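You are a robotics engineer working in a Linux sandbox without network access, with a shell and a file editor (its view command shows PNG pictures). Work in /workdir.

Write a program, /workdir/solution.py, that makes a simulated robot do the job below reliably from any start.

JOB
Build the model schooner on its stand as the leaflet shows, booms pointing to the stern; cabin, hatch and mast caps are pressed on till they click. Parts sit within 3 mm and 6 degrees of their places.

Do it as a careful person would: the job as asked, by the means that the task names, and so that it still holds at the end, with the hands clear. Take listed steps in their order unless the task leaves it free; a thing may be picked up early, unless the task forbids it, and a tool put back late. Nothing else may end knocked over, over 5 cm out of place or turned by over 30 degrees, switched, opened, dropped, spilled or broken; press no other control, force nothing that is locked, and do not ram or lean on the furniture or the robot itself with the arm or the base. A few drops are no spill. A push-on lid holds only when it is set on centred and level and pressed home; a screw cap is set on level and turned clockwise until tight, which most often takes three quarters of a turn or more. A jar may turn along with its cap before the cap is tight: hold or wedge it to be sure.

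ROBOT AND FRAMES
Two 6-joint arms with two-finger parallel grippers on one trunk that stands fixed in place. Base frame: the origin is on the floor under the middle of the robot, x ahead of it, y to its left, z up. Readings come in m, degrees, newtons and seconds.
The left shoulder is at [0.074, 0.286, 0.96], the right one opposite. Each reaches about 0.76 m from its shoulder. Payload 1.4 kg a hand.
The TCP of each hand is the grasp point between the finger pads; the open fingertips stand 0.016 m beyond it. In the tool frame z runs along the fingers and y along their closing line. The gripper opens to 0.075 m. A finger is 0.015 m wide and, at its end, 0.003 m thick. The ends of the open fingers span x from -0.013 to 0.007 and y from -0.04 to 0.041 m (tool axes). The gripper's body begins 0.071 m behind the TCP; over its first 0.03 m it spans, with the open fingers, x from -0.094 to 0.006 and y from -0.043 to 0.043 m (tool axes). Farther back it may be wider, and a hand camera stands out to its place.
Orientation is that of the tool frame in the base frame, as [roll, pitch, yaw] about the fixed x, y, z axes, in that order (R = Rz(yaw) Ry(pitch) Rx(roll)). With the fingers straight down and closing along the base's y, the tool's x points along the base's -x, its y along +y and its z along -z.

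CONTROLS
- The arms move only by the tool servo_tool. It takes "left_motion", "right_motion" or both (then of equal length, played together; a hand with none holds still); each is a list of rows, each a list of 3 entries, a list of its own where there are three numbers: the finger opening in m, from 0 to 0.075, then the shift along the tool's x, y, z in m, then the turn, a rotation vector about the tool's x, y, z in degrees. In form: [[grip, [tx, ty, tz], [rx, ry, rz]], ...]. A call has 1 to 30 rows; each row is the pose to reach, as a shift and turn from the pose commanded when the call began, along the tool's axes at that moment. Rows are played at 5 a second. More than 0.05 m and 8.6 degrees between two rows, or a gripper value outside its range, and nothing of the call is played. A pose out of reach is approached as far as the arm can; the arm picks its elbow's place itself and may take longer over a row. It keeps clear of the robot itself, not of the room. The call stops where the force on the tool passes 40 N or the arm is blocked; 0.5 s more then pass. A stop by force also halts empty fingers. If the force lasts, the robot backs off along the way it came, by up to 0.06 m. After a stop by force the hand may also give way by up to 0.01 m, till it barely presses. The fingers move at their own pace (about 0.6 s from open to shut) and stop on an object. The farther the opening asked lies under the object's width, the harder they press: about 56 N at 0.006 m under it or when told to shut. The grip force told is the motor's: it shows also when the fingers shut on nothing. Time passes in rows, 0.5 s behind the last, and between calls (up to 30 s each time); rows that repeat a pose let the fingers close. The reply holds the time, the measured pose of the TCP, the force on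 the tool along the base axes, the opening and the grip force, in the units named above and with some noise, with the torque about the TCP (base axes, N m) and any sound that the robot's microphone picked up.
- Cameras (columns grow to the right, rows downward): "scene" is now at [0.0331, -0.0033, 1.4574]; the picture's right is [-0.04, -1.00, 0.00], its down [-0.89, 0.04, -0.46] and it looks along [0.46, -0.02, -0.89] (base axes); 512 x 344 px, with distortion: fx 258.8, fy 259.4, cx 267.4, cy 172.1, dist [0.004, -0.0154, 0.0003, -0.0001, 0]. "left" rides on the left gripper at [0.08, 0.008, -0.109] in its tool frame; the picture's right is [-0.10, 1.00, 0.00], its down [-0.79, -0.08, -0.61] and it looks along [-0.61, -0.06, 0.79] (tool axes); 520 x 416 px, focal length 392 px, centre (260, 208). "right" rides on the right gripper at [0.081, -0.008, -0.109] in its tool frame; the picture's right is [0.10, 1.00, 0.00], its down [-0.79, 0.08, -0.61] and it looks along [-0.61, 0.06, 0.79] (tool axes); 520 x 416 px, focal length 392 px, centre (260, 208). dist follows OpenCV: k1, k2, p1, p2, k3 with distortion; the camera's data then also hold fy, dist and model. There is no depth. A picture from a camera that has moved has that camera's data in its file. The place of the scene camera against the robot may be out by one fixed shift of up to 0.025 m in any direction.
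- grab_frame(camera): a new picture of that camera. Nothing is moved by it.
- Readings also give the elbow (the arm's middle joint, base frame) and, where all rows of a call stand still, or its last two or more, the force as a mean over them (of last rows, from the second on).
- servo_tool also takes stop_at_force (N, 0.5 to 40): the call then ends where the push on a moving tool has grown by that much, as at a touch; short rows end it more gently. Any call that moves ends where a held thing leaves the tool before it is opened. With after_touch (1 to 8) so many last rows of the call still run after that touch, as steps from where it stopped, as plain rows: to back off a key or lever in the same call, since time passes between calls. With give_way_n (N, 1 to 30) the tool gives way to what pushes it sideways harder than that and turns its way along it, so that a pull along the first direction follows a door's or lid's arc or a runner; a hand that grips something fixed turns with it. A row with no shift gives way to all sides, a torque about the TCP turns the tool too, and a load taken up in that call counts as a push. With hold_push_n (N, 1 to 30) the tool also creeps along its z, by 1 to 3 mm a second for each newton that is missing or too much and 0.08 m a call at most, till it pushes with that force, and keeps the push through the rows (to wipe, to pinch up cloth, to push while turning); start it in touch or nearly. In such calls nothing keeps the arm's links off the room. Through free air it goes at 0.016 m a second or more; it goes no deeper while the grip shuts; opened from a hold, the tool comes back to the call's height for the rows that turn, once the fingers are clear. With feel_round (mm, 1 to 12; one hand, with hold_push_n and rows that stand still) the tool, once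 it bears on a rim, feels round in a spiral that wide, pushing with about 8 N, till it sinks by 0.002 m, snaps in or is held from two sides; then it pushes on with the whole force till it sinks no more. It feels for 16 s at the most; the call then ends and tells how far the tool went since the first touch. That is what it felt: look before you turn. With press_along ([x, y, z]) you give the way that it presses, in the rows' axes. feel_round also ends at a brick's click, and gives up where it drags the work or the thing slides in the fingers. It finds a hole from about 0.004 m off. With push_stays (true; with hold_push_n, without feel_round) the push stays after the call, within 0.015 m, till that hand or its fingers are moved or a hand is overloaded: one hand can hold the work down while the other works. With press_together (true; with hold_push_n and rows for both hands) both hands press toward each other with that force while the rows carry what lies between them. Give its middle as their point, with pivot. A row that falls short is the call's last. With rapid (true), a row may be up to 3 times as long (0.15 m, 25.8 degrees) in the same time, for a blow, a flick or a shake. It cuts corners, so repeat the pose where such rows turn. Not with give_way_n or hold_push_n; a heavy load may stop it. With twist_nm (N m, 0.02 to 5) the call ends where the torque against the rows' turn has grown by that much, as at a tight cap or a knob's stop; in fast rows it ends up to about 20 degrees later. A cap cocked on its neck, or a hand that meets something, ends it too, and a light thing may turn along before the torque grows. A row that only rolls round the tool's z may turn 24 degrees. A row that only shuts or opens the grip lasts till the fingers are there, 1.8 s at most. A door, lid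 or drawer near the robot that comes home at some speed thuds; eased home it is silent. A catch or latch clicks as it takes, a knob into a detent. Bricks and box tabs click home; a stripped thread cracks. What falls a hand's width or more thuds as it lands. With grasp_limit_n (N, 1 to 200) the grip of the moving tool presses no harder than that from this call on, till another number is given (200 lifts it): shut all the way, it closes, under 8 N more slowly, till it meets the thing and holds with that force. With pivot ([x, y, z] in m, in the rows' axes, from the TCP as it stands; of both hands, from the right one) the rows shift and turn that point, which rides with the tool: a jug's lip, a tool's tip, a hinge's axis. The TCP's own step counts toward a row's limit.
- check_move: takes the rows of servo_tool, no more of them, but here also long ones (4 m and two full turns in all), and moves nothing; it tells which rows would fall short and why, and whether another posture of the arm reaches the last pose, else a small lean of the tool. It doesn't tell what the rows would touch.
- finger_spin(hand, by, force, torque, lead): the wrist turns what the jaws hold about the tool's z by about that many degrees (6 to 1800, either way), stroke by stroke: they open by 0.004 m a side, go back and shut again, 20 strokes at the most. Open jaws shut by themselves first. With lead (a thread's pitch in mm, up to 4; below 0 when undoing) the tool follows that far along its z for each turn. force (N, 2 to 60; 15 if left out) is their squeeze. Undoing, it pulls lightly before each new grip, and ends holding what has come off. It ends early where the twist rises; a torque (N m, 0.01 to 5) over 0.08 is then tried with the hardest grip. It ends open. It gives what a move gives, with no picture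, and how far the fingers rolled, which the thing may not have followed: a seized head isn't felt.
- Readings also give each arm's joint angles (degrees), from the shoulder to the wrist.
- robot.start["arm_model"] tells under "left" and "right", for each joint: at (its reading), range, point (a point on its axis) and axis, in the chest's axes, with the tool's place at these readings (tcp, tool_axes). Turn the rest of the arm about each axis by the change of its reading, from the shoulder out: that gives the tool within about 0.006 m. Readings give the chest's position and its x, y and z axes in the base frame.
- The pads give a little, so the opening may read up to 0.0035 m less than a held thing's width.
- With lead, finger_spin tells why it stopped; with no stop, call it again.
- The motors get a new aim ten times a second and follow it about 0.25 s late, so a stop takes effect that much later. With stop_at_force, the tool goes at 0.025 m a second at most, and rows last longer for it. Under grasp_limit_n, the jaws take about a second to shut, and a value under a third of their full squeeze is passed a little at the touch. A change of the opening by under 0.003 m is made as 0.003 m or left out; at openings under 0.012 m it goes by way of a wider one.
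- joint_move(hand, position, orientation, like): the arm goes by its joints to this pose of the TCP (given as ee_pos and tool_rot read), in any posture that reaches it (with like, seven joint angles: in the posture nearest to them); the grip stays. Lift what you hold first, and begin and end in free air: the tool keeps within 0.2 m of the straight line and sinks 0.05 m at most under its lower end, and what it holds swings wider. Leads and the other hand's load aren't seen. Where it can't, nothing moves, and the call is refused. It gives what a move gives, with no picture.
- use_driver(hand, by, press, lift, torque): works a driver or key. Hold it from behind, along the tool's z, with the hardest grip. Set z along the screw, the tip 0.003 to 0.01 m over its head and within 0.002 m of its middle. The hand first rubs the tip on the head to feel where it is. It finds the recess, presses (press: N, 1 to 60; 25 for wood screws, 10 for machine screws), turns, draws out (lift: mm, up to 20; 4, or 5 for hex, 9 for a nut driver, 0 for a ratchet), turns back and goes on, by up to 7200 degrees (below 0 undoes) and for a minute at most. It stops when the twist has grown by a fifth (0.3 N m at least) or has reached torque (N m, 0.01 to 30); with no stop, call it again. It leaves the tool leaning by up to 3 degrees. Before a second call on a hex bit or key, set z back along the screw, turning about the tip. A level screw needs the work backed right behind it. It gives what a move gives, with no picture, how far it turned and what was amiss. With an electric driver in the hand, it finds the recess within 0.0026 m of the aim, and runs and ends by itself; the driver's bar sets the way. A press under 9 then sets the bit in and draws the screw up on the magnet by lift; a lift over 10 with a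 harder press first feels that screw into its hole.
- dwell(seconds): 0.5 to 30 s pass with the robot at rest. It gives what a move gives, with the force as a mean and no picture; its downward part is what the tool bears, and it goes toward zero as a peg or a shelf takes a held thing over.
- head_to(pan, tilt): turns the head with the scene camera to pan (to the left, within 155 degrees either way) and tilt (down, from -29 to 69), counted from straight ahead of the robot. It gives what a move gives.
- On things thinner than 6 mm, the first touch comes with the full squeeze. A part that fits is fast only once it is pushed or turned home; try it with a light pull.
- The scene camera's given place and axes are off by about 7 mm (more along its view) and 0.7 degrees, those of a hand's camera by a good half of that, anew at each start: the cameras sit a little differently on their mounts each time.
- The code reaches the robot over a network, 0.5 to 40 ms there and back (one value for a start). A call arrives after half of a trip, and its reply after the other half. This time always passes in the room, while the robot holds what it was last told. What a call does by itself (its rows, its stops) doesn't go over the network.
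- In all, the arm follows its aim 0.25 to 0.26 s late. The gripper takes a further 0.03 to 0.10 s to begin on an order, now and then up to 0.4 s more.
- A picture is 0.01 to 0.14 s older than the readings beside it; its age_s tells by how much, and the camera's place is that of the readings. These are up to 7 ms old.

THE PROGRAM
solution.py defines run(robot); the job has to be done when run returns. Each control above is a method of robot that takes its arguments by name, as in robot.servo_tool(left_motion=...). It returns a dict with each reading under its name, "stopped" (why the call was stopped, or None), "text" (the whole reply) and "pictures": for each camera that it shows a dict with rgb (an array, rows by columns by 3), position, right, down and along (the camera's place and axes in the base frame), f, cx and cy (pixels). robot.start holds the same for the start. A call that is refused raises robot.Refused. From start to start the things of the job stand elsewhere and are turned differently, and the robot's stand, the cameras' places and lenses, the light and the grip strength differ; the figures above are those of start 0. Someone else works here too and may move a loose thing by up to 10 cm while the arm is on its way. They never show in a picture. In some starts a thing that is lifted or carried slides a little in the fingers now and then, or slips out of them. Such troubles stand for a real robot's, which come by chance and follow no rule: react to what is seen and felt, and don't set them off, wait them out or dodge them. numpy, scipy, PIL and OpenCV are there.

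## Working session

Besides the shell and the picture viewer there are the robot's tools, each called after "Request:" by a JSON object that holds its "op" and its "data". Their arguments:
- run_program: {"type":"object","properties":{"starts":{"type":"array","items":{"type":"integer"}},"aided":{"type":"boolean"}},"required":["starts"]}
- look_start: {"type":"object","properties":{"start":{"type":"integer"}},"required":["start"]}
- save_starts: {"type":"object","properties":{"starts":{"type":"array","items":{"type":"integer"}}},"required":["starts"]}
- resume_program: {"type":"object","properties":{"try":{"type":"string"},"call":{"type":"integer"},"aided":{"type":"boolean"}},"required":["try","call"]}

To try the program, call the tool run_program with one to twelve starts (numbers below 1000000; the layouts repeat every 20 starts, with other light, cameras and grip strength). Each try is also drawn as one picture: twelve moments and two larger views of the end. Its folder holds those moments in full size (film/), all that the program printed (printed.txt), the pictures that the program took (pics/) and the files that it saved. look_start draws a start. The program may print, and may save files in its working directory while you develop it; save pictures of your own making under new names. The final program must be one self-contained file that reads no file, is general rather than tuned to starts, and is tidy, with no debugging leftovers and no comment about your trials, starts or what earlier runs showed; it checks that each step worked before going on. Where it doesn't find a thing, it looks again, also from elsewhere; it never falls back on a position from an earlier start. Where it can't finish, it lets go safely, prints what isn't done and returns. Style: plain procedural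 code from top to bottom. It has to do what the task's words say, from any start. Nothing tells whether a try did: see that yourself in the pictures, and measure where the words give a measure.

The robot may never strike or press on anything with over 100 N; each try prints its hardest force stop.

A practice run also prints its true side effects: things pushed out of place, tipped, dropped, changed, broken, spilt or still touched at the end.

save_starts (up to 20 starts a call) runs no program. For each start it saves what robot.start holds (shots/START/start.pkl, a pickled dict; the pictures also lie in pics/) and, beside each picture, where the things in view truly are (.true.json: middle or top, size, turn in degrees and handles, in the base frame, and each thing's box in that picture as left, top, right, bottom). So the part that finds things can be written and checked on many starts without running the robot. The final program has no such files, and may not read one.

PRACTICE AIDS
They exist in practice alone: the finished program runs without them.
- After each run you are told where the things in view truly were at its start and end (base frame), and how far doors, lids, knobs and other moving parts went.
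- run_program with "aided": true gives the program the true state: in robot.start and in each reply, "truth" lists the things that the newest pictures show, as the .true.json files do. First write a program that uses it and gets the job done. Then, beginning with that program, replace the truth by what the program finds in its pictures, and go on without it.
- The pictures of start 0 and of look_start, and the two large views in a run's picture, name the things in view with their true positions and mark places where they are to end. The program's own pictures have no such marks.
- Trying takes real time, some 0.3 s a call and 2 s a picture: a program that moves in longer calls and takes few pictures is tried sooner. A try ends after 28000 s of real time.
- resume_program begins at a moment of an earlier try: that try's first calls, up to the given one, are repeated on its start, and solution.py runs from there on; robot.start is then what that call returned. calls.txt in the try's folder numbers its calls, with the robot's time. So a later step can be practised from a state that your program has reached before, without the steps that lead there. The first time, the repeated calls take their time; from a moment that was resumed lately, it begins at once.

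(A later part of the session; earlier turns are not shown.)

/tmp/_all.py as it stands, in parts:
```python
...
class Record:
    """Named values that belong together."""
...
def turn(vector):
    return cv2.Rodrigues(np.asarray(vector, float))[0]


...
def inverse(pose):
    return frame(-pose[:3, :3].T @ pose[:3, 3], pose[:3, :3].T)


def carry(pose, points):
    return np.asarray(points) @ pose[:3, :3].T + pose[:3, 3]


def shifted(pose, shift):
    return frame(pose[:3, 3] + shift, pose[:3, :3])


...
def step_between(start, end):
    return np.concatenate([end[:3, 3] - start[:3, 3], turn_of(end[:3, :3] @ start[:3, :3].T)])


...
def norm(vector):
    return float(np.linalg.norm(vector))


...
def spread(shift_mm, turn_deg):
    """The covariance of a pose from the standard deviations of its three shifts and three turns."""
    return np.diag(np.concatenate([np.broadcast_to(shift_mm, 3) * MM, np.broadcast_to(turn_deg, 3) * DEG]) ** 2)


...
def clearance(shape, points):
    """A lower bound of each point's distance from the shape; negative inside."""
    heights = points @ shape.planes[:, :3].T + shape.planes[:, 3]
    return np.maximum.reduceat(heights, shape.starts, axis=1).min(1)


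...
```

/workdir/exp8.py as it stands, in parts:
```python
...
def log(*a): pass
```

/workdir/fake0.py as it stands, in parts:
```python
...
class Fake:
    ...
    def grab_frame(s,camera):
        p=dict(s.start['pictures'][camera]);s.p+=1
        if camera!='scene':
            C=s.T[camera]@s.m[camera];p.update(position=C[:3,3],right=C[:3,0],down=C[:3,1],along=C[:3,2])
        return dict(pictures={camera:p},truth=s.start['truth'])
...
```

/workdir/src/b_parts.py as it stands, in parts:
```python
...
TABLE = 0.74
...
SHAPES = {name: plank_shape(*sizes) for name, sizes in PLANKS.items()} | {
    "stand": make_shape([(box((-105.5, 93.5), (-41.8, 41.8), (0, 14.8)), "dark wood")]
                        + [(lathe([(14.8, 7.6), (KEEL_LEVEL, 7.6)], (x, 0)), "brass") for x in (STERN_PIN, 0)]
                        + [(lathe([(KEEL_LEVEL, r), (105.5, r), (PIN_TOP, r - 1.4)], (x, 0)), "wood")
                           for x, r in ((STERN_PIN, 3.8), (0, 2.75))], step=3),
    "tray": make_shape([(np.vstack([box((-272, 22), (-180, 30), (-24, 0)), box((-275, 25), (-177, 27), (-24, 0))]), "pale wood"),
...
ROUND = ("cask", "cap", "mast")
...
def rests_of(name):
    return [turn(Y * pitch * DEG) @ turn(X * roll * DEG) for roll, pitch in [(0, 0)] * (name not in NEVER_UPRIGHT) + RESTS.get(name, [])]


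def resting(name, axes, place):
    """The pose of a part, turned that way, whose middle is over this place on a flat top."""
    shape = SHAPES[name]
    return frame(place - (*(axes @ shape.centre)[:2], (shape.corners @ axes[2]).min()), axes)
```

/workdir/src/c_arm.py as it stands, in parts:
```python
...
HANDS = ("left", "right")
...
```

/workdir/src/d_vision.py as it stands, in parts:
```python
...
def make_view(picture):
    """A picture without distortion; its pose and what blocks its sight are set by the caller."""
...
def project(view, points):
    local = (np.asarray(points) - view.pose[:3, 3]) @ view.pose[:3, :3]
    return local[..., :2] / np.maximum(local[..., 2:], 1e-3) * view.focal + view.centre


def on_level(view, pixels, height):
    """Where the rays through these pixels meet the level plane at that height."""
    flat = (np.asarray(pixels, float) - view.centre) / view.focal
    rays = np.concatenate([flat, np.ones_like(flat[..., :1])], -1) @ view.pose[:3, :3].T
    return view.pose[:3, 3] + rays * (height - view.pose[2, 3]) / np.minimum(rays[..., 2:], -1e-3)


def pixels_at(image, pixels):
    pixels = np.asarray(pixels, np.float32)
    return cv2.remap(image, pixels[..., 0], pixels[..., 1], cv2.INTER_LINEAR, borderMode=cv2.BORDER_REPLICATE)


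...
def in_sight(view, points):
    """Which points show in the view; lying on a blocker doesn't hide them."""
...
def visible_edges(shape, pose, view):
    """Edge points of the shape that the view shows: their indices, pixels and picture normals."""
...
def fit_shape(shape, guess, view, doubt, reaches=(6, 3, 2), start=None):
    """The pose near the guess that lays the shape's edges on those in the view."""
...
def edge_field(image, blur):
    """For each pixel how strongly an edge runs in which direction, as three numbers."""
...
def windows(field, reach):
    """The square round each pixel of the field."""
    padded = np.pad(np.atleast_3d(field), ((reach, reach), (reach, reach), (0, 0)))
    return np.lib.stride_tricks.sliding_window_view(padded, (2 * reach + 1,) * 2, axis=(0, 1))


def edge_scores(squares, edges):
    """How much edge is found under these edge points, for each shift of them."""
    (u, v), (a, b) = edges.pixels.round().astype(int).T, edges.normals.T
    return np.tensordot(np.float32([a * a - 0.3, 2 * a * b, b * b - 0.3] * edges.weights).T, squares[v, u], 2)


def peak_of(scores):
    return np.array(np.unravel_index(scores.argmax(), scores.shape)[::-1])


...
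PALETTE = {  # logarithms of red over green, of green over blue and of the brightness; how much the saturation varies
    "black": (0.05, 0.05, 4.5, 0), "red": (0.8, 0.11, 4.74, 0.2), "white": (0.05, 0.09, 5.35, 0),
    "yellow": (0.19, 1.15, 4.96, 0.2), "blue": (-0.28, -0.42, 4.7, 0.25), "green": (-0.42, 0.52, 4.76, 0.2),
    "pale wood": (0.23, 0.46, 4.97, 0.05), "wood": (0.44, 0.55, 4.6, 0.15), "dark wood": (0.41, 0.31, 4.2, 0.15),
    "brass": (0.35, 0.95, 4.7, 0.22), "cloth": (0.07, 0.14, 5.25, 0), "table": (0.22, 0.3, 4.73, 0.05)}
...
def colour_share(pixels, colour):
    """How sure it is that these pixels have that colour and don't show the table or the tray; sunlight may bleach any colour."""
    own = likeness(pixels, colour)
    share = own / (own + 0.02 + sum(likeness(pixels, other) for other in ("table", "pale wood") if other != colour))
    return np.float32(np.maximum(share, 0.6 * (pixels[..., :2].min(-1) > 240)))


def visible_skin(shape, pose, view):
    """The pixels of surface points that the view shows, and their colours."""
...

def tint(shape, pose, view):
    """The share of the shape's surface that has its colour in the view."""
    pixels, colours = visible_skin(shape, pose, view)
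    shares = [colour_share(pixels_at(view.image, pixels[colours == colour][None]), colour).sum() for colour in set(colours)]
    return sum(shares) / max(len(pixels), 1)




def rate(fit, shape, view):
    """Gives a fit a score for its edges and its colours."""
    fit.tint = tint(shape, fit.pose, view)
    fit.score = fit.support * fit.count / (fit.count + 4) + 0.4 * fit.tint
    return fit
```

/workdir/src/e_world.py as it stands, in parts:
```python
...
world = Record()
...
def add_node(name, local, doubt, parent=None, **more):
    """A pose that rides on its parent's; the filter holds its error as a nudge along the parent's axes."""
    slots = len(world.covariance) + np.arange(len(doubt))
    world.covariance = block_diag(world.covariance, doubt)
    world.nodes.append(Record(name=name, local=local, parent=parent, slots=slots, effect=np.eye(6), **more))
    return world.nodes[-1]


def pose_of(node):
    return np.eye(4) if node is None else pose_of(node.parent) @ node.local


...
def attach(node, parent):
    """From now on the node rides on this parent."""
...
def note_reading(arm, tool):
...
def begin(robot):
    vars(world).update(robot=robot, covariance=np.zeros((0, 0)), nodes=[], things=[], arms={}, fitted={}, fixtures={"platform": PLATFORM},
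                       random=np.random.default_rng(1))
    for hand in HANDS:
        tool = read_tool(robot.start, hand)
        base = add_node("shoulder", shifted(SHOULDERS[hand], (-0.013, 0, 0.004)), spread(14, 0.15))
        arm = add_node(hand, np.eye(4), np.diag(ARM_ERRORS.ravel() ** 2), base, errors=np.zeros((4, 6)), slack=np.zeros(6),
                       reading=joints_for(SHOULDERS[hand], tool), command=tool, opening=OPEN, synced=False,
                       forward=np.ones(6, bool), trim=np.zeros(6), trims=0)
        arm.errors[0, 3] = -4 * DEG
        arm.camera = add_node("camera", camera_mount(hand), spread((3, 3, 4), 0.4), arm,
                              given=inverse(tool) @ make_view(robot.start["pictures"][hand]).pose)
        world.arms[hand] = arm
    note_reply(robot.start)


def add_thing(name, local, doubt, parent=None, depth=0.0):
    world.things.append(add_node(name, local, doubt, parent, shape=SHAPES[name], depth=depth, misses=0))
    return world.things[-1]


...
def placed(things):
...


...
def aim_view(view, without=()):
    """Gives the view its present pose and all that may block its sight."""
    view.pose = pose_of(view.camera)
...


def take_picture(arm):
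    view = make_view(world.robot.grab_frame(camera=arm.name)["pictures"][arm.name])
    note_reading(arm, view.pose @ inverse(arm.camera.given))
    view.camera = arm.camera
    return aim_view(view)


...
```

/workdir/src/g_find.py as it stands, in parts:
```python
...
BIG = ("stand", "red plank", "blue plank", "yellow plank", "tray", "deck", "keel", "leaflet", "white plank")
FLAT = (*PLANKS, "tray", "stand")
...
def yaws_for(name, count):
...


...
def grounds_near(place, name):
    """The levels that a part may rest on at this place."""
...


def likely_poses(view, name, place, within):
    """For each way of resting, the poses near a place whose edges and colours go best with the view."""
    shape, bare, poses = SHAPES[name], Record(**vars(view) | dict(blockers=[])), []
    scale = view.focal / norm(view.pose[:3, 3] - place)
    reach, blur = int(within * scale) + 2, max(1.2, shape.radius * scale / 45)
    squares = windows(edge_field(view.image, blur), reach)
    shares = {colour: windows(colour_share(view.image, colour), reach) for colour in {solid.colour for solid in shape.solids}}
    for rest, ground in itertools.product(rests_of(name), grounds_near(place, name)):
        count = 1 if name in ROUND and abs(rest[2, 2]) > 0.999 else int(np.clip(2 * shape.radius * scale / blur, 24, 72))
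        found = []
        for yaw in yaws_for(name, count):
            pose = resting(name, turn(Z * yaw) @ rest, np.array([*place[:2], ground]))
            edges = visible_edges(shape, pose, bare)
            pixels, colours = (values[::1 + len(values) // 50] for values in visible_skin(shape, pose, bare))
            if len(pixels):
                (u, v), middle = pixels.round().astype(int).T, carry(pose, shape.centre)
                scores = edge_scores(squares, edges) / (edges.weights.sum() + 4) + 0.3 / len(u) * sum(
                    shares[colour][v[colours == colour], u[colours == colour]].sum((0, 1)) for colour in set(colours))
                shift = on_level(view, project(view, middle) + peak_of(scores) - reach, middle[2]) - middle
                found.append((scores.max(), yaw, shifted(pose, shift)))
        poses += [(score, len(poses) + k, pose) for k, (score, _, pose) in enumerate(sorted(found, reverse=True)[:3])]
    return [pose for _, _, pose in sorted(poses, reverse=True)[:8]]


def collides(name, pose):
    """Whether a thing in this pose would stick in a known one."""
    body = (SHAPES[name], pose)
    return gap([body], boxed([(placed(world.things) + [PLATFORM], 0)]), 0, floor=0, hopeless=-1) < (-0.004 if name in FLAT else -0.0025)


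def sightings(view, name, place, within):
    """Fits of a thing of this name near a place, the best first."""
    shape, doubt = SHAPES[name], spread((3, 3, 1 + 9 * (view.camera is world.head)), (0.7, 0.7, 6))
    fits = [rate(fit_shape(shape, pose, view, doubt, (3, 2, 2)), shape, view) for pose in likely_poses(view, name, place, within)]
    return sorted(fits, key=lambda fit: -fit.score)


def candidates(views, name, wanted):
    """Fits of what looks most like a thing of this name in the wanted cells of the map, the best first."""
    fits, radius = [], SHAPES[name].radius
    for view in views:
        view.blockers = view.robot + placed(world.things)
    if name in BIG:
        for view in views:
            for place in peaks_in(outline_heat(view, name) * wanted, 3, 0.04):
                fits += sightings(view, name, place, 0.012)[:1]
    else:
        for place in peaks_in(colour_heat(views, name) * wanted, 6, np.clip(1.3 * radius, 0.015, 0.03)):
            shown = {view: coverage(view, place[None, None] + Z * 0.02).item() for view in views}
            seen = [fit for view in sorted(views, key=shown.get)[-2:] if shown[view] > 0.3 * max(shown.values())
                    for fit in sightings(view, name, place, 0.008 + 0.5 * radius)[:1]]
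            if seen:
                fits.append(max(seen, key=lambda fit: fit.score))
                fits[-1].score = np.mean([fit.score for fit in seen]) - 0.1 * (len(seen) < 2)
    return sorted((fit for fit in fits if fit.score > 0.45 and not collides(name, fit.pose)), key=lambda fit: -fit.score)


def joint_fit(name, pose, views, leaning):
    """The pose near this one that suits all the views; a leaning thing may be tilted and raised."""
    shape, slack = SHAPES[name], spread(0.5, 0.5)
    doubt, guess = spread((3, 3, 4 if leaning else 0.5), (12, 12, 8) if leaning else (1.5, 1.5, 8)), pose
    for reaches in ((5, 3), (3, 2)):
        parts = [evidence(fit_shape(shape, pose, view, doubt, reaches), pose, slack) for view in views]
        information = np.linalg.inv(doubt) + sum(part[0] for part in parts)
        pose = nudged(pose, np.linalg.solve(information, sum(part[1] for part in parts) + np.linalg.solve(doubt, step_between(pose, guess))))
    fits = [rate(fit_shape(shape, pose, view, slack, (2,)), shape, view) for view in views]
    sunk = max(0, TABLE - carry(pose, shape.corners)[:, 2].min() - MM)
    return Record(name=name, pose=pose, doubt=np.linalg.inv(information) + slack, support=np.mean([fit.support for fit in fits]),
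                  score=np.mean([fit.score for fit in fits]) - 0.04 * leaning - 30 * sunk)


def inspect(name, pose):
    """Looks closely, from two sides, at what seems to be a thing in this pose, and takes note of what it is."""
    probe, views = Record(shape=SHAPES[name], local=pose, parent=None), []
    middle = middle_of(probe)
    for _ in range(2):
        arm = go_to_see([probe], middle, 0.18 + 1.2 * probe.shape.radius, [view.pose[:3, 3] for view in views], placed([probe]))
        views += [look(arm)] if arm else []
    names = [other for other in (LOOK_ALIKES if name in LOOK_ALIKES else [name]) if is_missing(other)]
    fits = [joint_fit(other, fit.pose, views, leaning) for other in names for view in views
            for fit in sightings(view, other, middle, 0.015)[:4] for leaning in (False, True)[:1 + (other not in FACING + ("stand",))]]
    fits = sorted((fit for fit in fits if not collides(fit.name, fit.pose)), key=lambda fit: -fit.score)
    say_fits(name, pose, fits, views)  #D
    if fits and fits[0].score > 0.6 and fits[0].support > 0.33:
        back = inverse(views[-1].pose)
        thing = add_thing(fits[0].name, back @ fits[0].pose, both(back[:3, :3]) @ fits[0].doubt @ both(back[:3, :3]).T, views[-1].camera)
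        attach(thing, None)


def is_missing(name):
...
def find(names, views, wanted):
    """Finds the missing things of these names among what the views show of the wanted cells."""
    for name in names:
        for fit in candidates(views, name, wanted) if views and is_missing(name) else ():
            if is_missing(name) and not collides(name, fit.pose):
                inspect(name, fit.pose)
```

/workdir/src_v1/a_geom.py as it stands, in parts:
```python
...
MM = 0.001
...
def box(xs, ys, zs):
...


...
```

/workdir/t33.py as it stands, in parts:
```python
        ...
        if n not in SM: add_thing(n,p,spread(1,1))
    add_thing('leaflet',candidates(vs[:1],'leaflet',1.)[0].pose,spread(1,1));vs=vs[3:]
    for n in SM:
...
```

View /workdir/v/a.png

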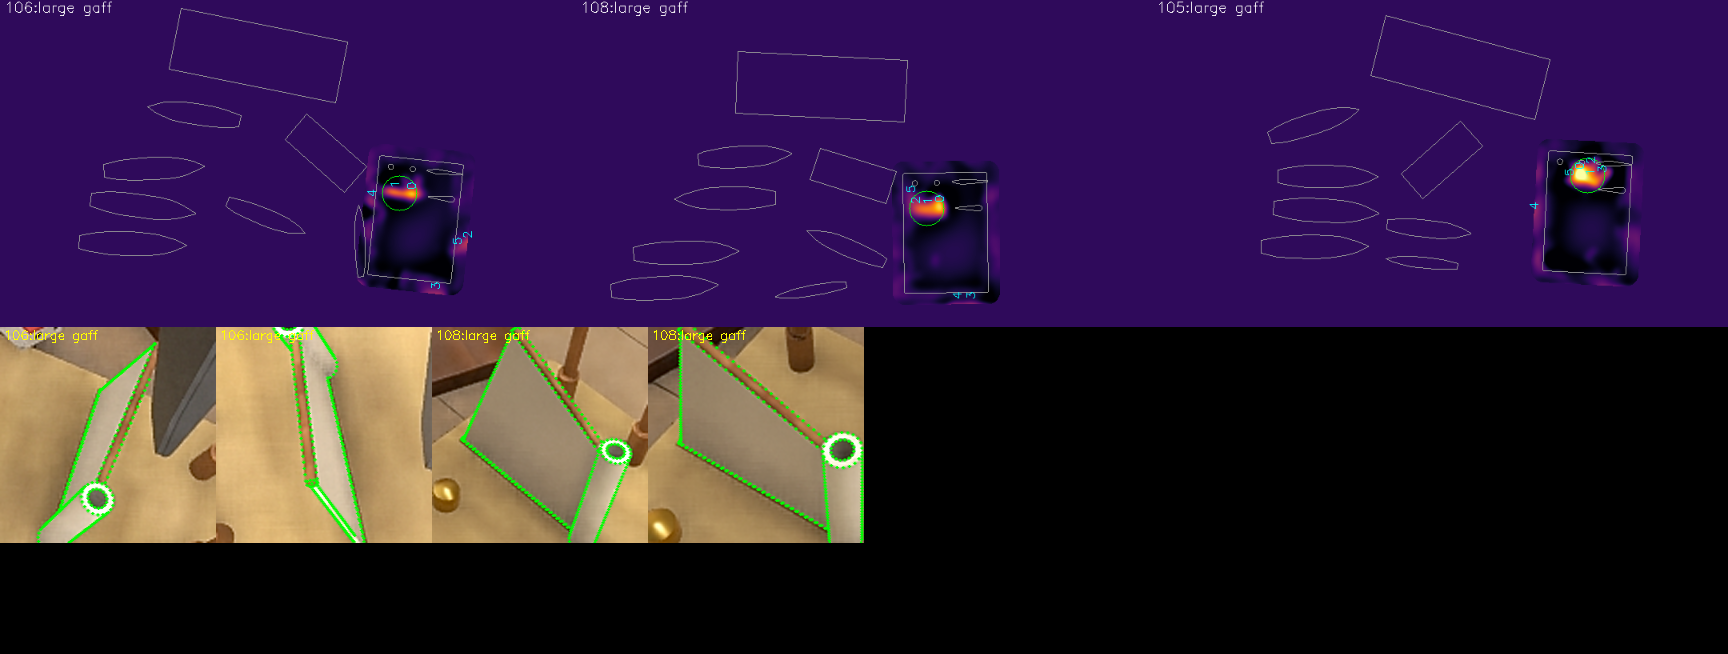

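```bash
cd /workdir; python - <<'E'
def sub(f,a,b,n=1):
    s=open(f).read();assert a in s,(f,a);open(f,'w').write(s.replace(a,b,n))
def between(f,a,b,new):
    s=open(f).read();i=s.index(a);j=s.index(b,i) if b else len(s);open(f,'w').write(s[:i]+new+s[j:])
between('src/d_vision.py','def tint(',None,'''def rate(fit, shape, view):
    """Gives a fit a score for how well its edges and colours suit the view, and a merit for how much of it they explain."""
    pixels, colours = visible_skin(shape, fit.pose, view)
    coloured = sum(colour_share(pixels_at(view.image, pixels[colours == colour][None]), colour).sum() for colour in set(colours))
    fit.score = fit.support * fit.count / (fit.count + 4) + 0.4 * coloured / max(len(pixels), 1)
    fit.merit = (fit.support - 0.25) * fit.count + 0.3 * (coloured - 0.4 * len(pixels))
    return fit


''')
sub('src/e_world.py','''def take_picture(arm):
    view = make_view(world.robot.grab_frame(camera=arm.name)["pictures"][arm.name])
    note_reading(arm, view.pose @ inverse(arm.camera.given))
    view.camera = arm.camera
    return aim_view(view)
''','''def balance(view):
    """Takes the camera's colour cast out of a view; it is learnt from the bare table."""
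    places = box(np.linspace(0.25, 0.6, 15), np.linspace(-0.45, 0.45, 40), [TABLE])
    pixels = project(view, places[in_sight(view, places)])
    if len(pixels) > 50 and len(view.camera.casts) < 7:
        view.camera.casts.append(np.median(-np.diff(np.log(pixels_at(view.image, pixels[None])[0] + 12)), 0) - PALETTE["table"][:2])
    red, blue = np.median(view.camera.casts, 0).clip(-0.12, 0.12) if view.camera.casts else (0, 0)
    view.image = (view.image + 12) * np.exp(np.float32([-red, 0, blue])) - 12
    return view


def take_picture(arm):
    view = make_view(world.robot.grab_frame(camera=arm.name)["pictures"][arm.name])
    note_reading(arm, view.pose @ inverse(arm.camera.given))
    view.camera = arm.camera
    return balance(aim_view(view))


def scene_picture():
    view = make_view(world.robot.grab_frame(camera="scene")["pictures"]["scene"])
    world.head = view.camera = world.head or add_node("head", view.pose, spread(15, 0.8), casts=[])
    return balance(aim_view(view))
''')
sub('src/e_world.py',"spread((3, 3, 4), 0.4), arm,\n","spread((3, 3, 4), 0.4), arm, casts=[],\n")
sub('src/e_world.py',"random=np.random.default_rng(1))","head=None, random=np.random.default_rng(1))")
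between('src/g_find.py','def likely_poses','def candidates','''def likely_poses(view, name, place, within):
    """The resting poses near a place whose edges and colours go best with the view."""
    shape, bare, found = SHAPES[name], Record(**vars(view) | dict(blockers=[])), []
    scale = view.focal / norm(view.pose[:3, 3] - place)
    reach, blur = int(within * scale) + 2, max(1.2, shape.radius * scale / 45)
    squares = windows(edge_field(view.image, blur), reach)
    shares = {colour: windows(colour_share(view.image, colour) - 0.4, reach) for colour in {solid.colour for solid in shape.solids}}
    for rest, ground in itertools.product(rests_of(name), grounds_near(place, name)):
        count = 1 if name in ROUND and abs(rest[2, 2]) > 0.999 else int(np.clip(2 * shape.radius * scale / blur, 24, 72))
        merits, poses = [], []
        for yaw in yaws_for(name, count):
            pose = resting(name, turn(Z * yaw) @ rest, np.array([*place[:2], ground]))
            edges, (pixels, colours) = visible_edges(shape, pose, bare), visible_skin(shape, pose, bare)
            skip, middle = 1 + len(pixels) // 50, carry(pose, shape.centre)
            (u, v), colours = pixels[::skip].round().astype(int).T, colours[::skip]
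            scores = edge_scores(squares, edges) - 0.12 * edges.weights.sum() + 0.2 * skip * sum(
                shares[colour][v[colours == colour], u[colours == colour]].sum((0, 1)) for colour in set(colours))
            merits.append(scores.max())
            poses.append(shifted(pose, on_level(view, project(view, middle) + peak_of(scores) - reach, middle[2]) - middle))
        tops = np.flatnonzero((merits >= np.roll(merits, 1)) & (merits >= np.roll(merits, -1)))
        found += [(merits[k], poses[k]) for k in sorted(tops, key=merits.__getitem__)[-2:]]
    return [pose for _, pose in sorted(found, key=lambda each: -each[0])[:8]]


def sunk_by(points, things):
    """How deep these points are in the things or in the table."""
    return -min([points[:, 2].min() - TABLE] + [clearance(shape, carry(inverse(pose), points)).min() for shape, pose in placed(things)])


def is_taken(name, pose):
    """Whether a known thing is in this place already."""
    core = carry(pose, (SHAPES[name].skin[:, :3] + SHAPES[name].centre) / 2)
    return sunk_by(core, [thing for thing in world.things if name in BIG or thing.name not in FLAT]) > MM


def sightings(view, name, place, within):
    """Fits of a thing of this name near a place, the best first."""
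    shape, doubt = SHAPES[name], spread((3, 3, 1 + 9 * (view.camera is world.head)), (0.7, 0.7, 6))
    fits = [rate(fit_shape(shape, pose, view, doubt, (3, 2, 2)), shape, view) for pose in likely_poses(view, name, place, within)]
    return sorted(fits, key=lambda fit: -fit.merit)


''')
sub('src/g_find.py',"not collides(name, fit.pose)), key","not is_taken(name, fit.pose)), key")
sub('src/g_find.py',"fits.append(max(seen, key=lambda fit: fit.score))","fits.append(max(seen, key=lambda fit: fit.merit))")
between('src/g_find.py','    sunk = max(0, TABLE','def inspect','''    support, score, merit, count = np.mean([(fit.support, fit.score, fit.merit, fit.count) for fit in fits], 0)
    unlikely = 0.04 * leaning + 25 * max(0, sunk_by(carry(pose, shape.cloud), world.things) - 1.2 * MM)
    return Record(name=name, pose=pose, doubt=np.linalg.inv(information) + slack, support=support, score=score, merit=merit - unlikely * count)


''')
sub('src/g_find.py',"if not collides(fit.name, fit.pose)), key=lambda fit: -fit.score)","if not is_taken(fit.name, fit.pose)), key=lambda fit: -fit.merit)")
sub('src/g_find.py',"and not collides(name, fit.pose):","and not is_taken(name, fit.pose):")
sub('src/g_find.py',"[:4] for leaning","[:5] for leaning")
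sub('src/g_find.py',"        attach(thing, None)\n","        attach(thing, None)\n        thing.depth = max([0] + [place.depth for place in tray_stations(thing.name) if norm(step_between(pose_of(place), pose_of(thing))[:3]) < 0.004])\n")
sub('t33.py',"    add_thing('leaflet'","    cams={h:Record(casts=[]) for h in HANDS}\n    for v in vs[3:]: v.camera=cams[v.hand];v.blockers=v.robot+placed(world.things);balance(v)\n    add_thing('leaflet'")
E
export OMP_NUM_THREADS=1 OPENBLAS_NUM_THREADS=1; (python t33.py 100 101 102 103 104 105 > /tmp/a.txt 2>&1 & python t33.py 106 107 108 110 111 > /tmp/b.txt 2>&1; wait; cat /tmp/a.txt /tmp/b.txt)
```

```text
100 62 large[1] +0.95 +0.94 +0.84 ?0.54 | cabin[0] ?0.74 ?0.50 ?0.49 ?0.47 | hatch[0] ?0.98 | bowsp[1] +0.92 +0.92 ?0.67 ?0.65 | cap[0] ?1.01 ?1.01 ?0.99 ?0.92 | cask[2] +0.93 +0.88 -hel0.50 | helm[1] +0.65
101 71 large[1] +0.88 +0.87 +0.77 +0.67 | cabin[1] +0.95 ?0.50 | hatch[1] +0.87 +0.69 +0.52 | bowsp[1] +0.92 +0.79 ?0.60 ?0.55 | cap[0] ?1.08 ?1.07 ?1.03 ?1.03 | cask[2] +0.86 +0.74 -hel0.48 | helm[1] +0.68 -cas0.45
102 71 large[1] +0.99 +0.80 ?0.65 ?0.59 | cabin[1] +0.92 ?0.61 ?0.58 ?0.51 | hatch[0] ?0.94 | bowsp[1] +1.12 +1.12 ?0.55 ?0.48 | cap[0] ?1.12 ?1.02 | cask[2] +0.99 +0.95 +0.95 -hel0.54 | helm[1] +0.61
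103 72 large[1] +0.89 +0.81 +0.68 | cabin[1] +0.94 ?0.80 ?0.68 ?0.60 | hatch[0] ?0.94 | bowsp[1] +1.11 +1.04 +0.86 ?0.62 | cap[0] ?1.07 ?1.02 ?0.55 ?0.53 | cask[2] +1.10 +0.73 -hel0.55 | helm[1] +0.62 ?0.51
104 62 large[1] +0.95 +0.88 +0.80 ?0.47 | cabin[1] +1.03 ?0.58 ?0.56 ?0.49 | hatch[1] +1.00 ?0.78 | bowsp[1] +0.92 +0.90 ?0.62 ?0.60 | cap[0] ?1.11 ?1.00 | cask[2] +0.94 +0.93 ?0.49 -hel0.47 | helm[1] +0.72
105 53 large[1] +0.78 +0.69 +0.63 +0.49 | cabin[1] +0.94 ?0.92 ?0.52 | hatch[1] +0.99 | bowsp[1] +1.14 +1.06 ?0.95 ?0.54 | cap[1] +1.11 ?1.10 ?0.46 | cask[2] +0.97 +0.91 ?0.46 | helm[1] +0.68 -cas0.50 ?0.49 -cap0.46
106 82 large[1] +1.09 +1.01 ?0.57 +0.52 | cabin[1] +0.99 | hatch[0] ?0.85 | bowsp[1] +1.06 +1.04 +1.03 ?0.69 | cap[0] ?1.06 ?1.00 -hel0.71 -hel0.69 | cask[2] +0.97 +0.95 +0.85 -hel0.50 | helm[1] +0.66 ?0.50 -cas0.49 ?0.48
107 70 large[1] +0.94 +0.73 +0.73 +0.63 | cabin[1] +0.85 ?0.54 ?0.54 ?0.47 | hatch[0] ?0.94 | bowsp[1] +1.00 +1.00 ?0.54 ?0.54 | cap[0] ?1.14 ?1.10 ?1.00 ?0.68 | cask[2] +1.07 +0.69 -hel0.55 -hel0.55 | helm[1] +0.61
108 63 large[1] +0.92 +0.71 +0.67 +0.59 | cabin[1] +0.84 -bow0.57 ?0.55 ?0.50 | hatch[0] ?1.02 | bowsp[1] +1.09 +1.07 ?0.64 ?0.59 | cap[0] ?1.11 ?1.02 ?0.71 -hel0.60 | cask[2] +1.04 +0.95 ?0.61 -hel0.51 | helm[1] +0.68
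110 65 large[1] +0.85 +0.83 +0.62 +0.59 | cabin[1] +0.89 ?0.55 -bow0.50 ?0.50 | hatch[0] ?1.06 | bowsp[1] +0.94 +0.94 ?0.67 ?0.58 | cap[0] ?1.10 ?0.99 -hel0.65 | cask[2] +0.96 +0.81 -hel0.46 ?0.45 | helm[1] +0.66
111 69 large[1] +0.88 +0.81 +0.73 | cabin[1] +0.99 ?0.67 ?0.57 ?0.51 | hatch[1] +0.98 ?0.54 | bowsp[1] +1.04 +0.95 ?0.52 ?0.52 | cap[1] +1.07 ?0.93 ?0.65 | cask[2] +1.04 +0.95 -hel0.54 -hel0.53 | helm[1] +0.66
```

```bash
cd /workdir; ls; ls src; wc -l src/*.py
```

```text
bundle.py
cal1.py
cal2.py
cal3.py
dev.py
devlog.py
diag.py
draw.py
exp.py
exp2.py
exp3.py
exp4.py
exp5.py
exp6.py
exp7.py
exp8.py
extra_models.py
fake0.py
fake1.py
fitg.py
kin.py
kin_test.py
lg.py
lib0.py
model.py
mont.py
moves.py
oracle.py
pics
rect.py
replay.py
rot.py
rp.py
runs
sh.py
shots
show.py
shv.py
solution.py
src
src_v1
start0
t1.py
t10.py
t11.py
t12.py
t13.py
t14.py
t15.py
t16.py
t17.py
t18.py
t19.py
t2.py
t20.py
t21.py
t22.py
t23.py
t24.py
t25.py
t26.py
t27.py
t28.py
t29.py
t3.py
t30.py
t31.py
t32.py
t33.py
t34.py
t35.py
t36.py
t37.py
t4.py
t5.py
t6.py
t7.py
t8.py
t9.py
top.py
v
a_geom.py
b_parts.py
c_arm.py
d_vision.py
e_world.py
f_motion.py
g_find.py
h_plan.py
i_work.py
   212 src/a_geom.py
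   113 src/b_parts.py
    86 src/c_arm.py
   208 src/d_vision.py
   316 src/e_world.py
   310 src/f_motion.py
   258 src/g_find.py
   250 src/h_plan.py
   214 src/i_work.py
  1967 total
```

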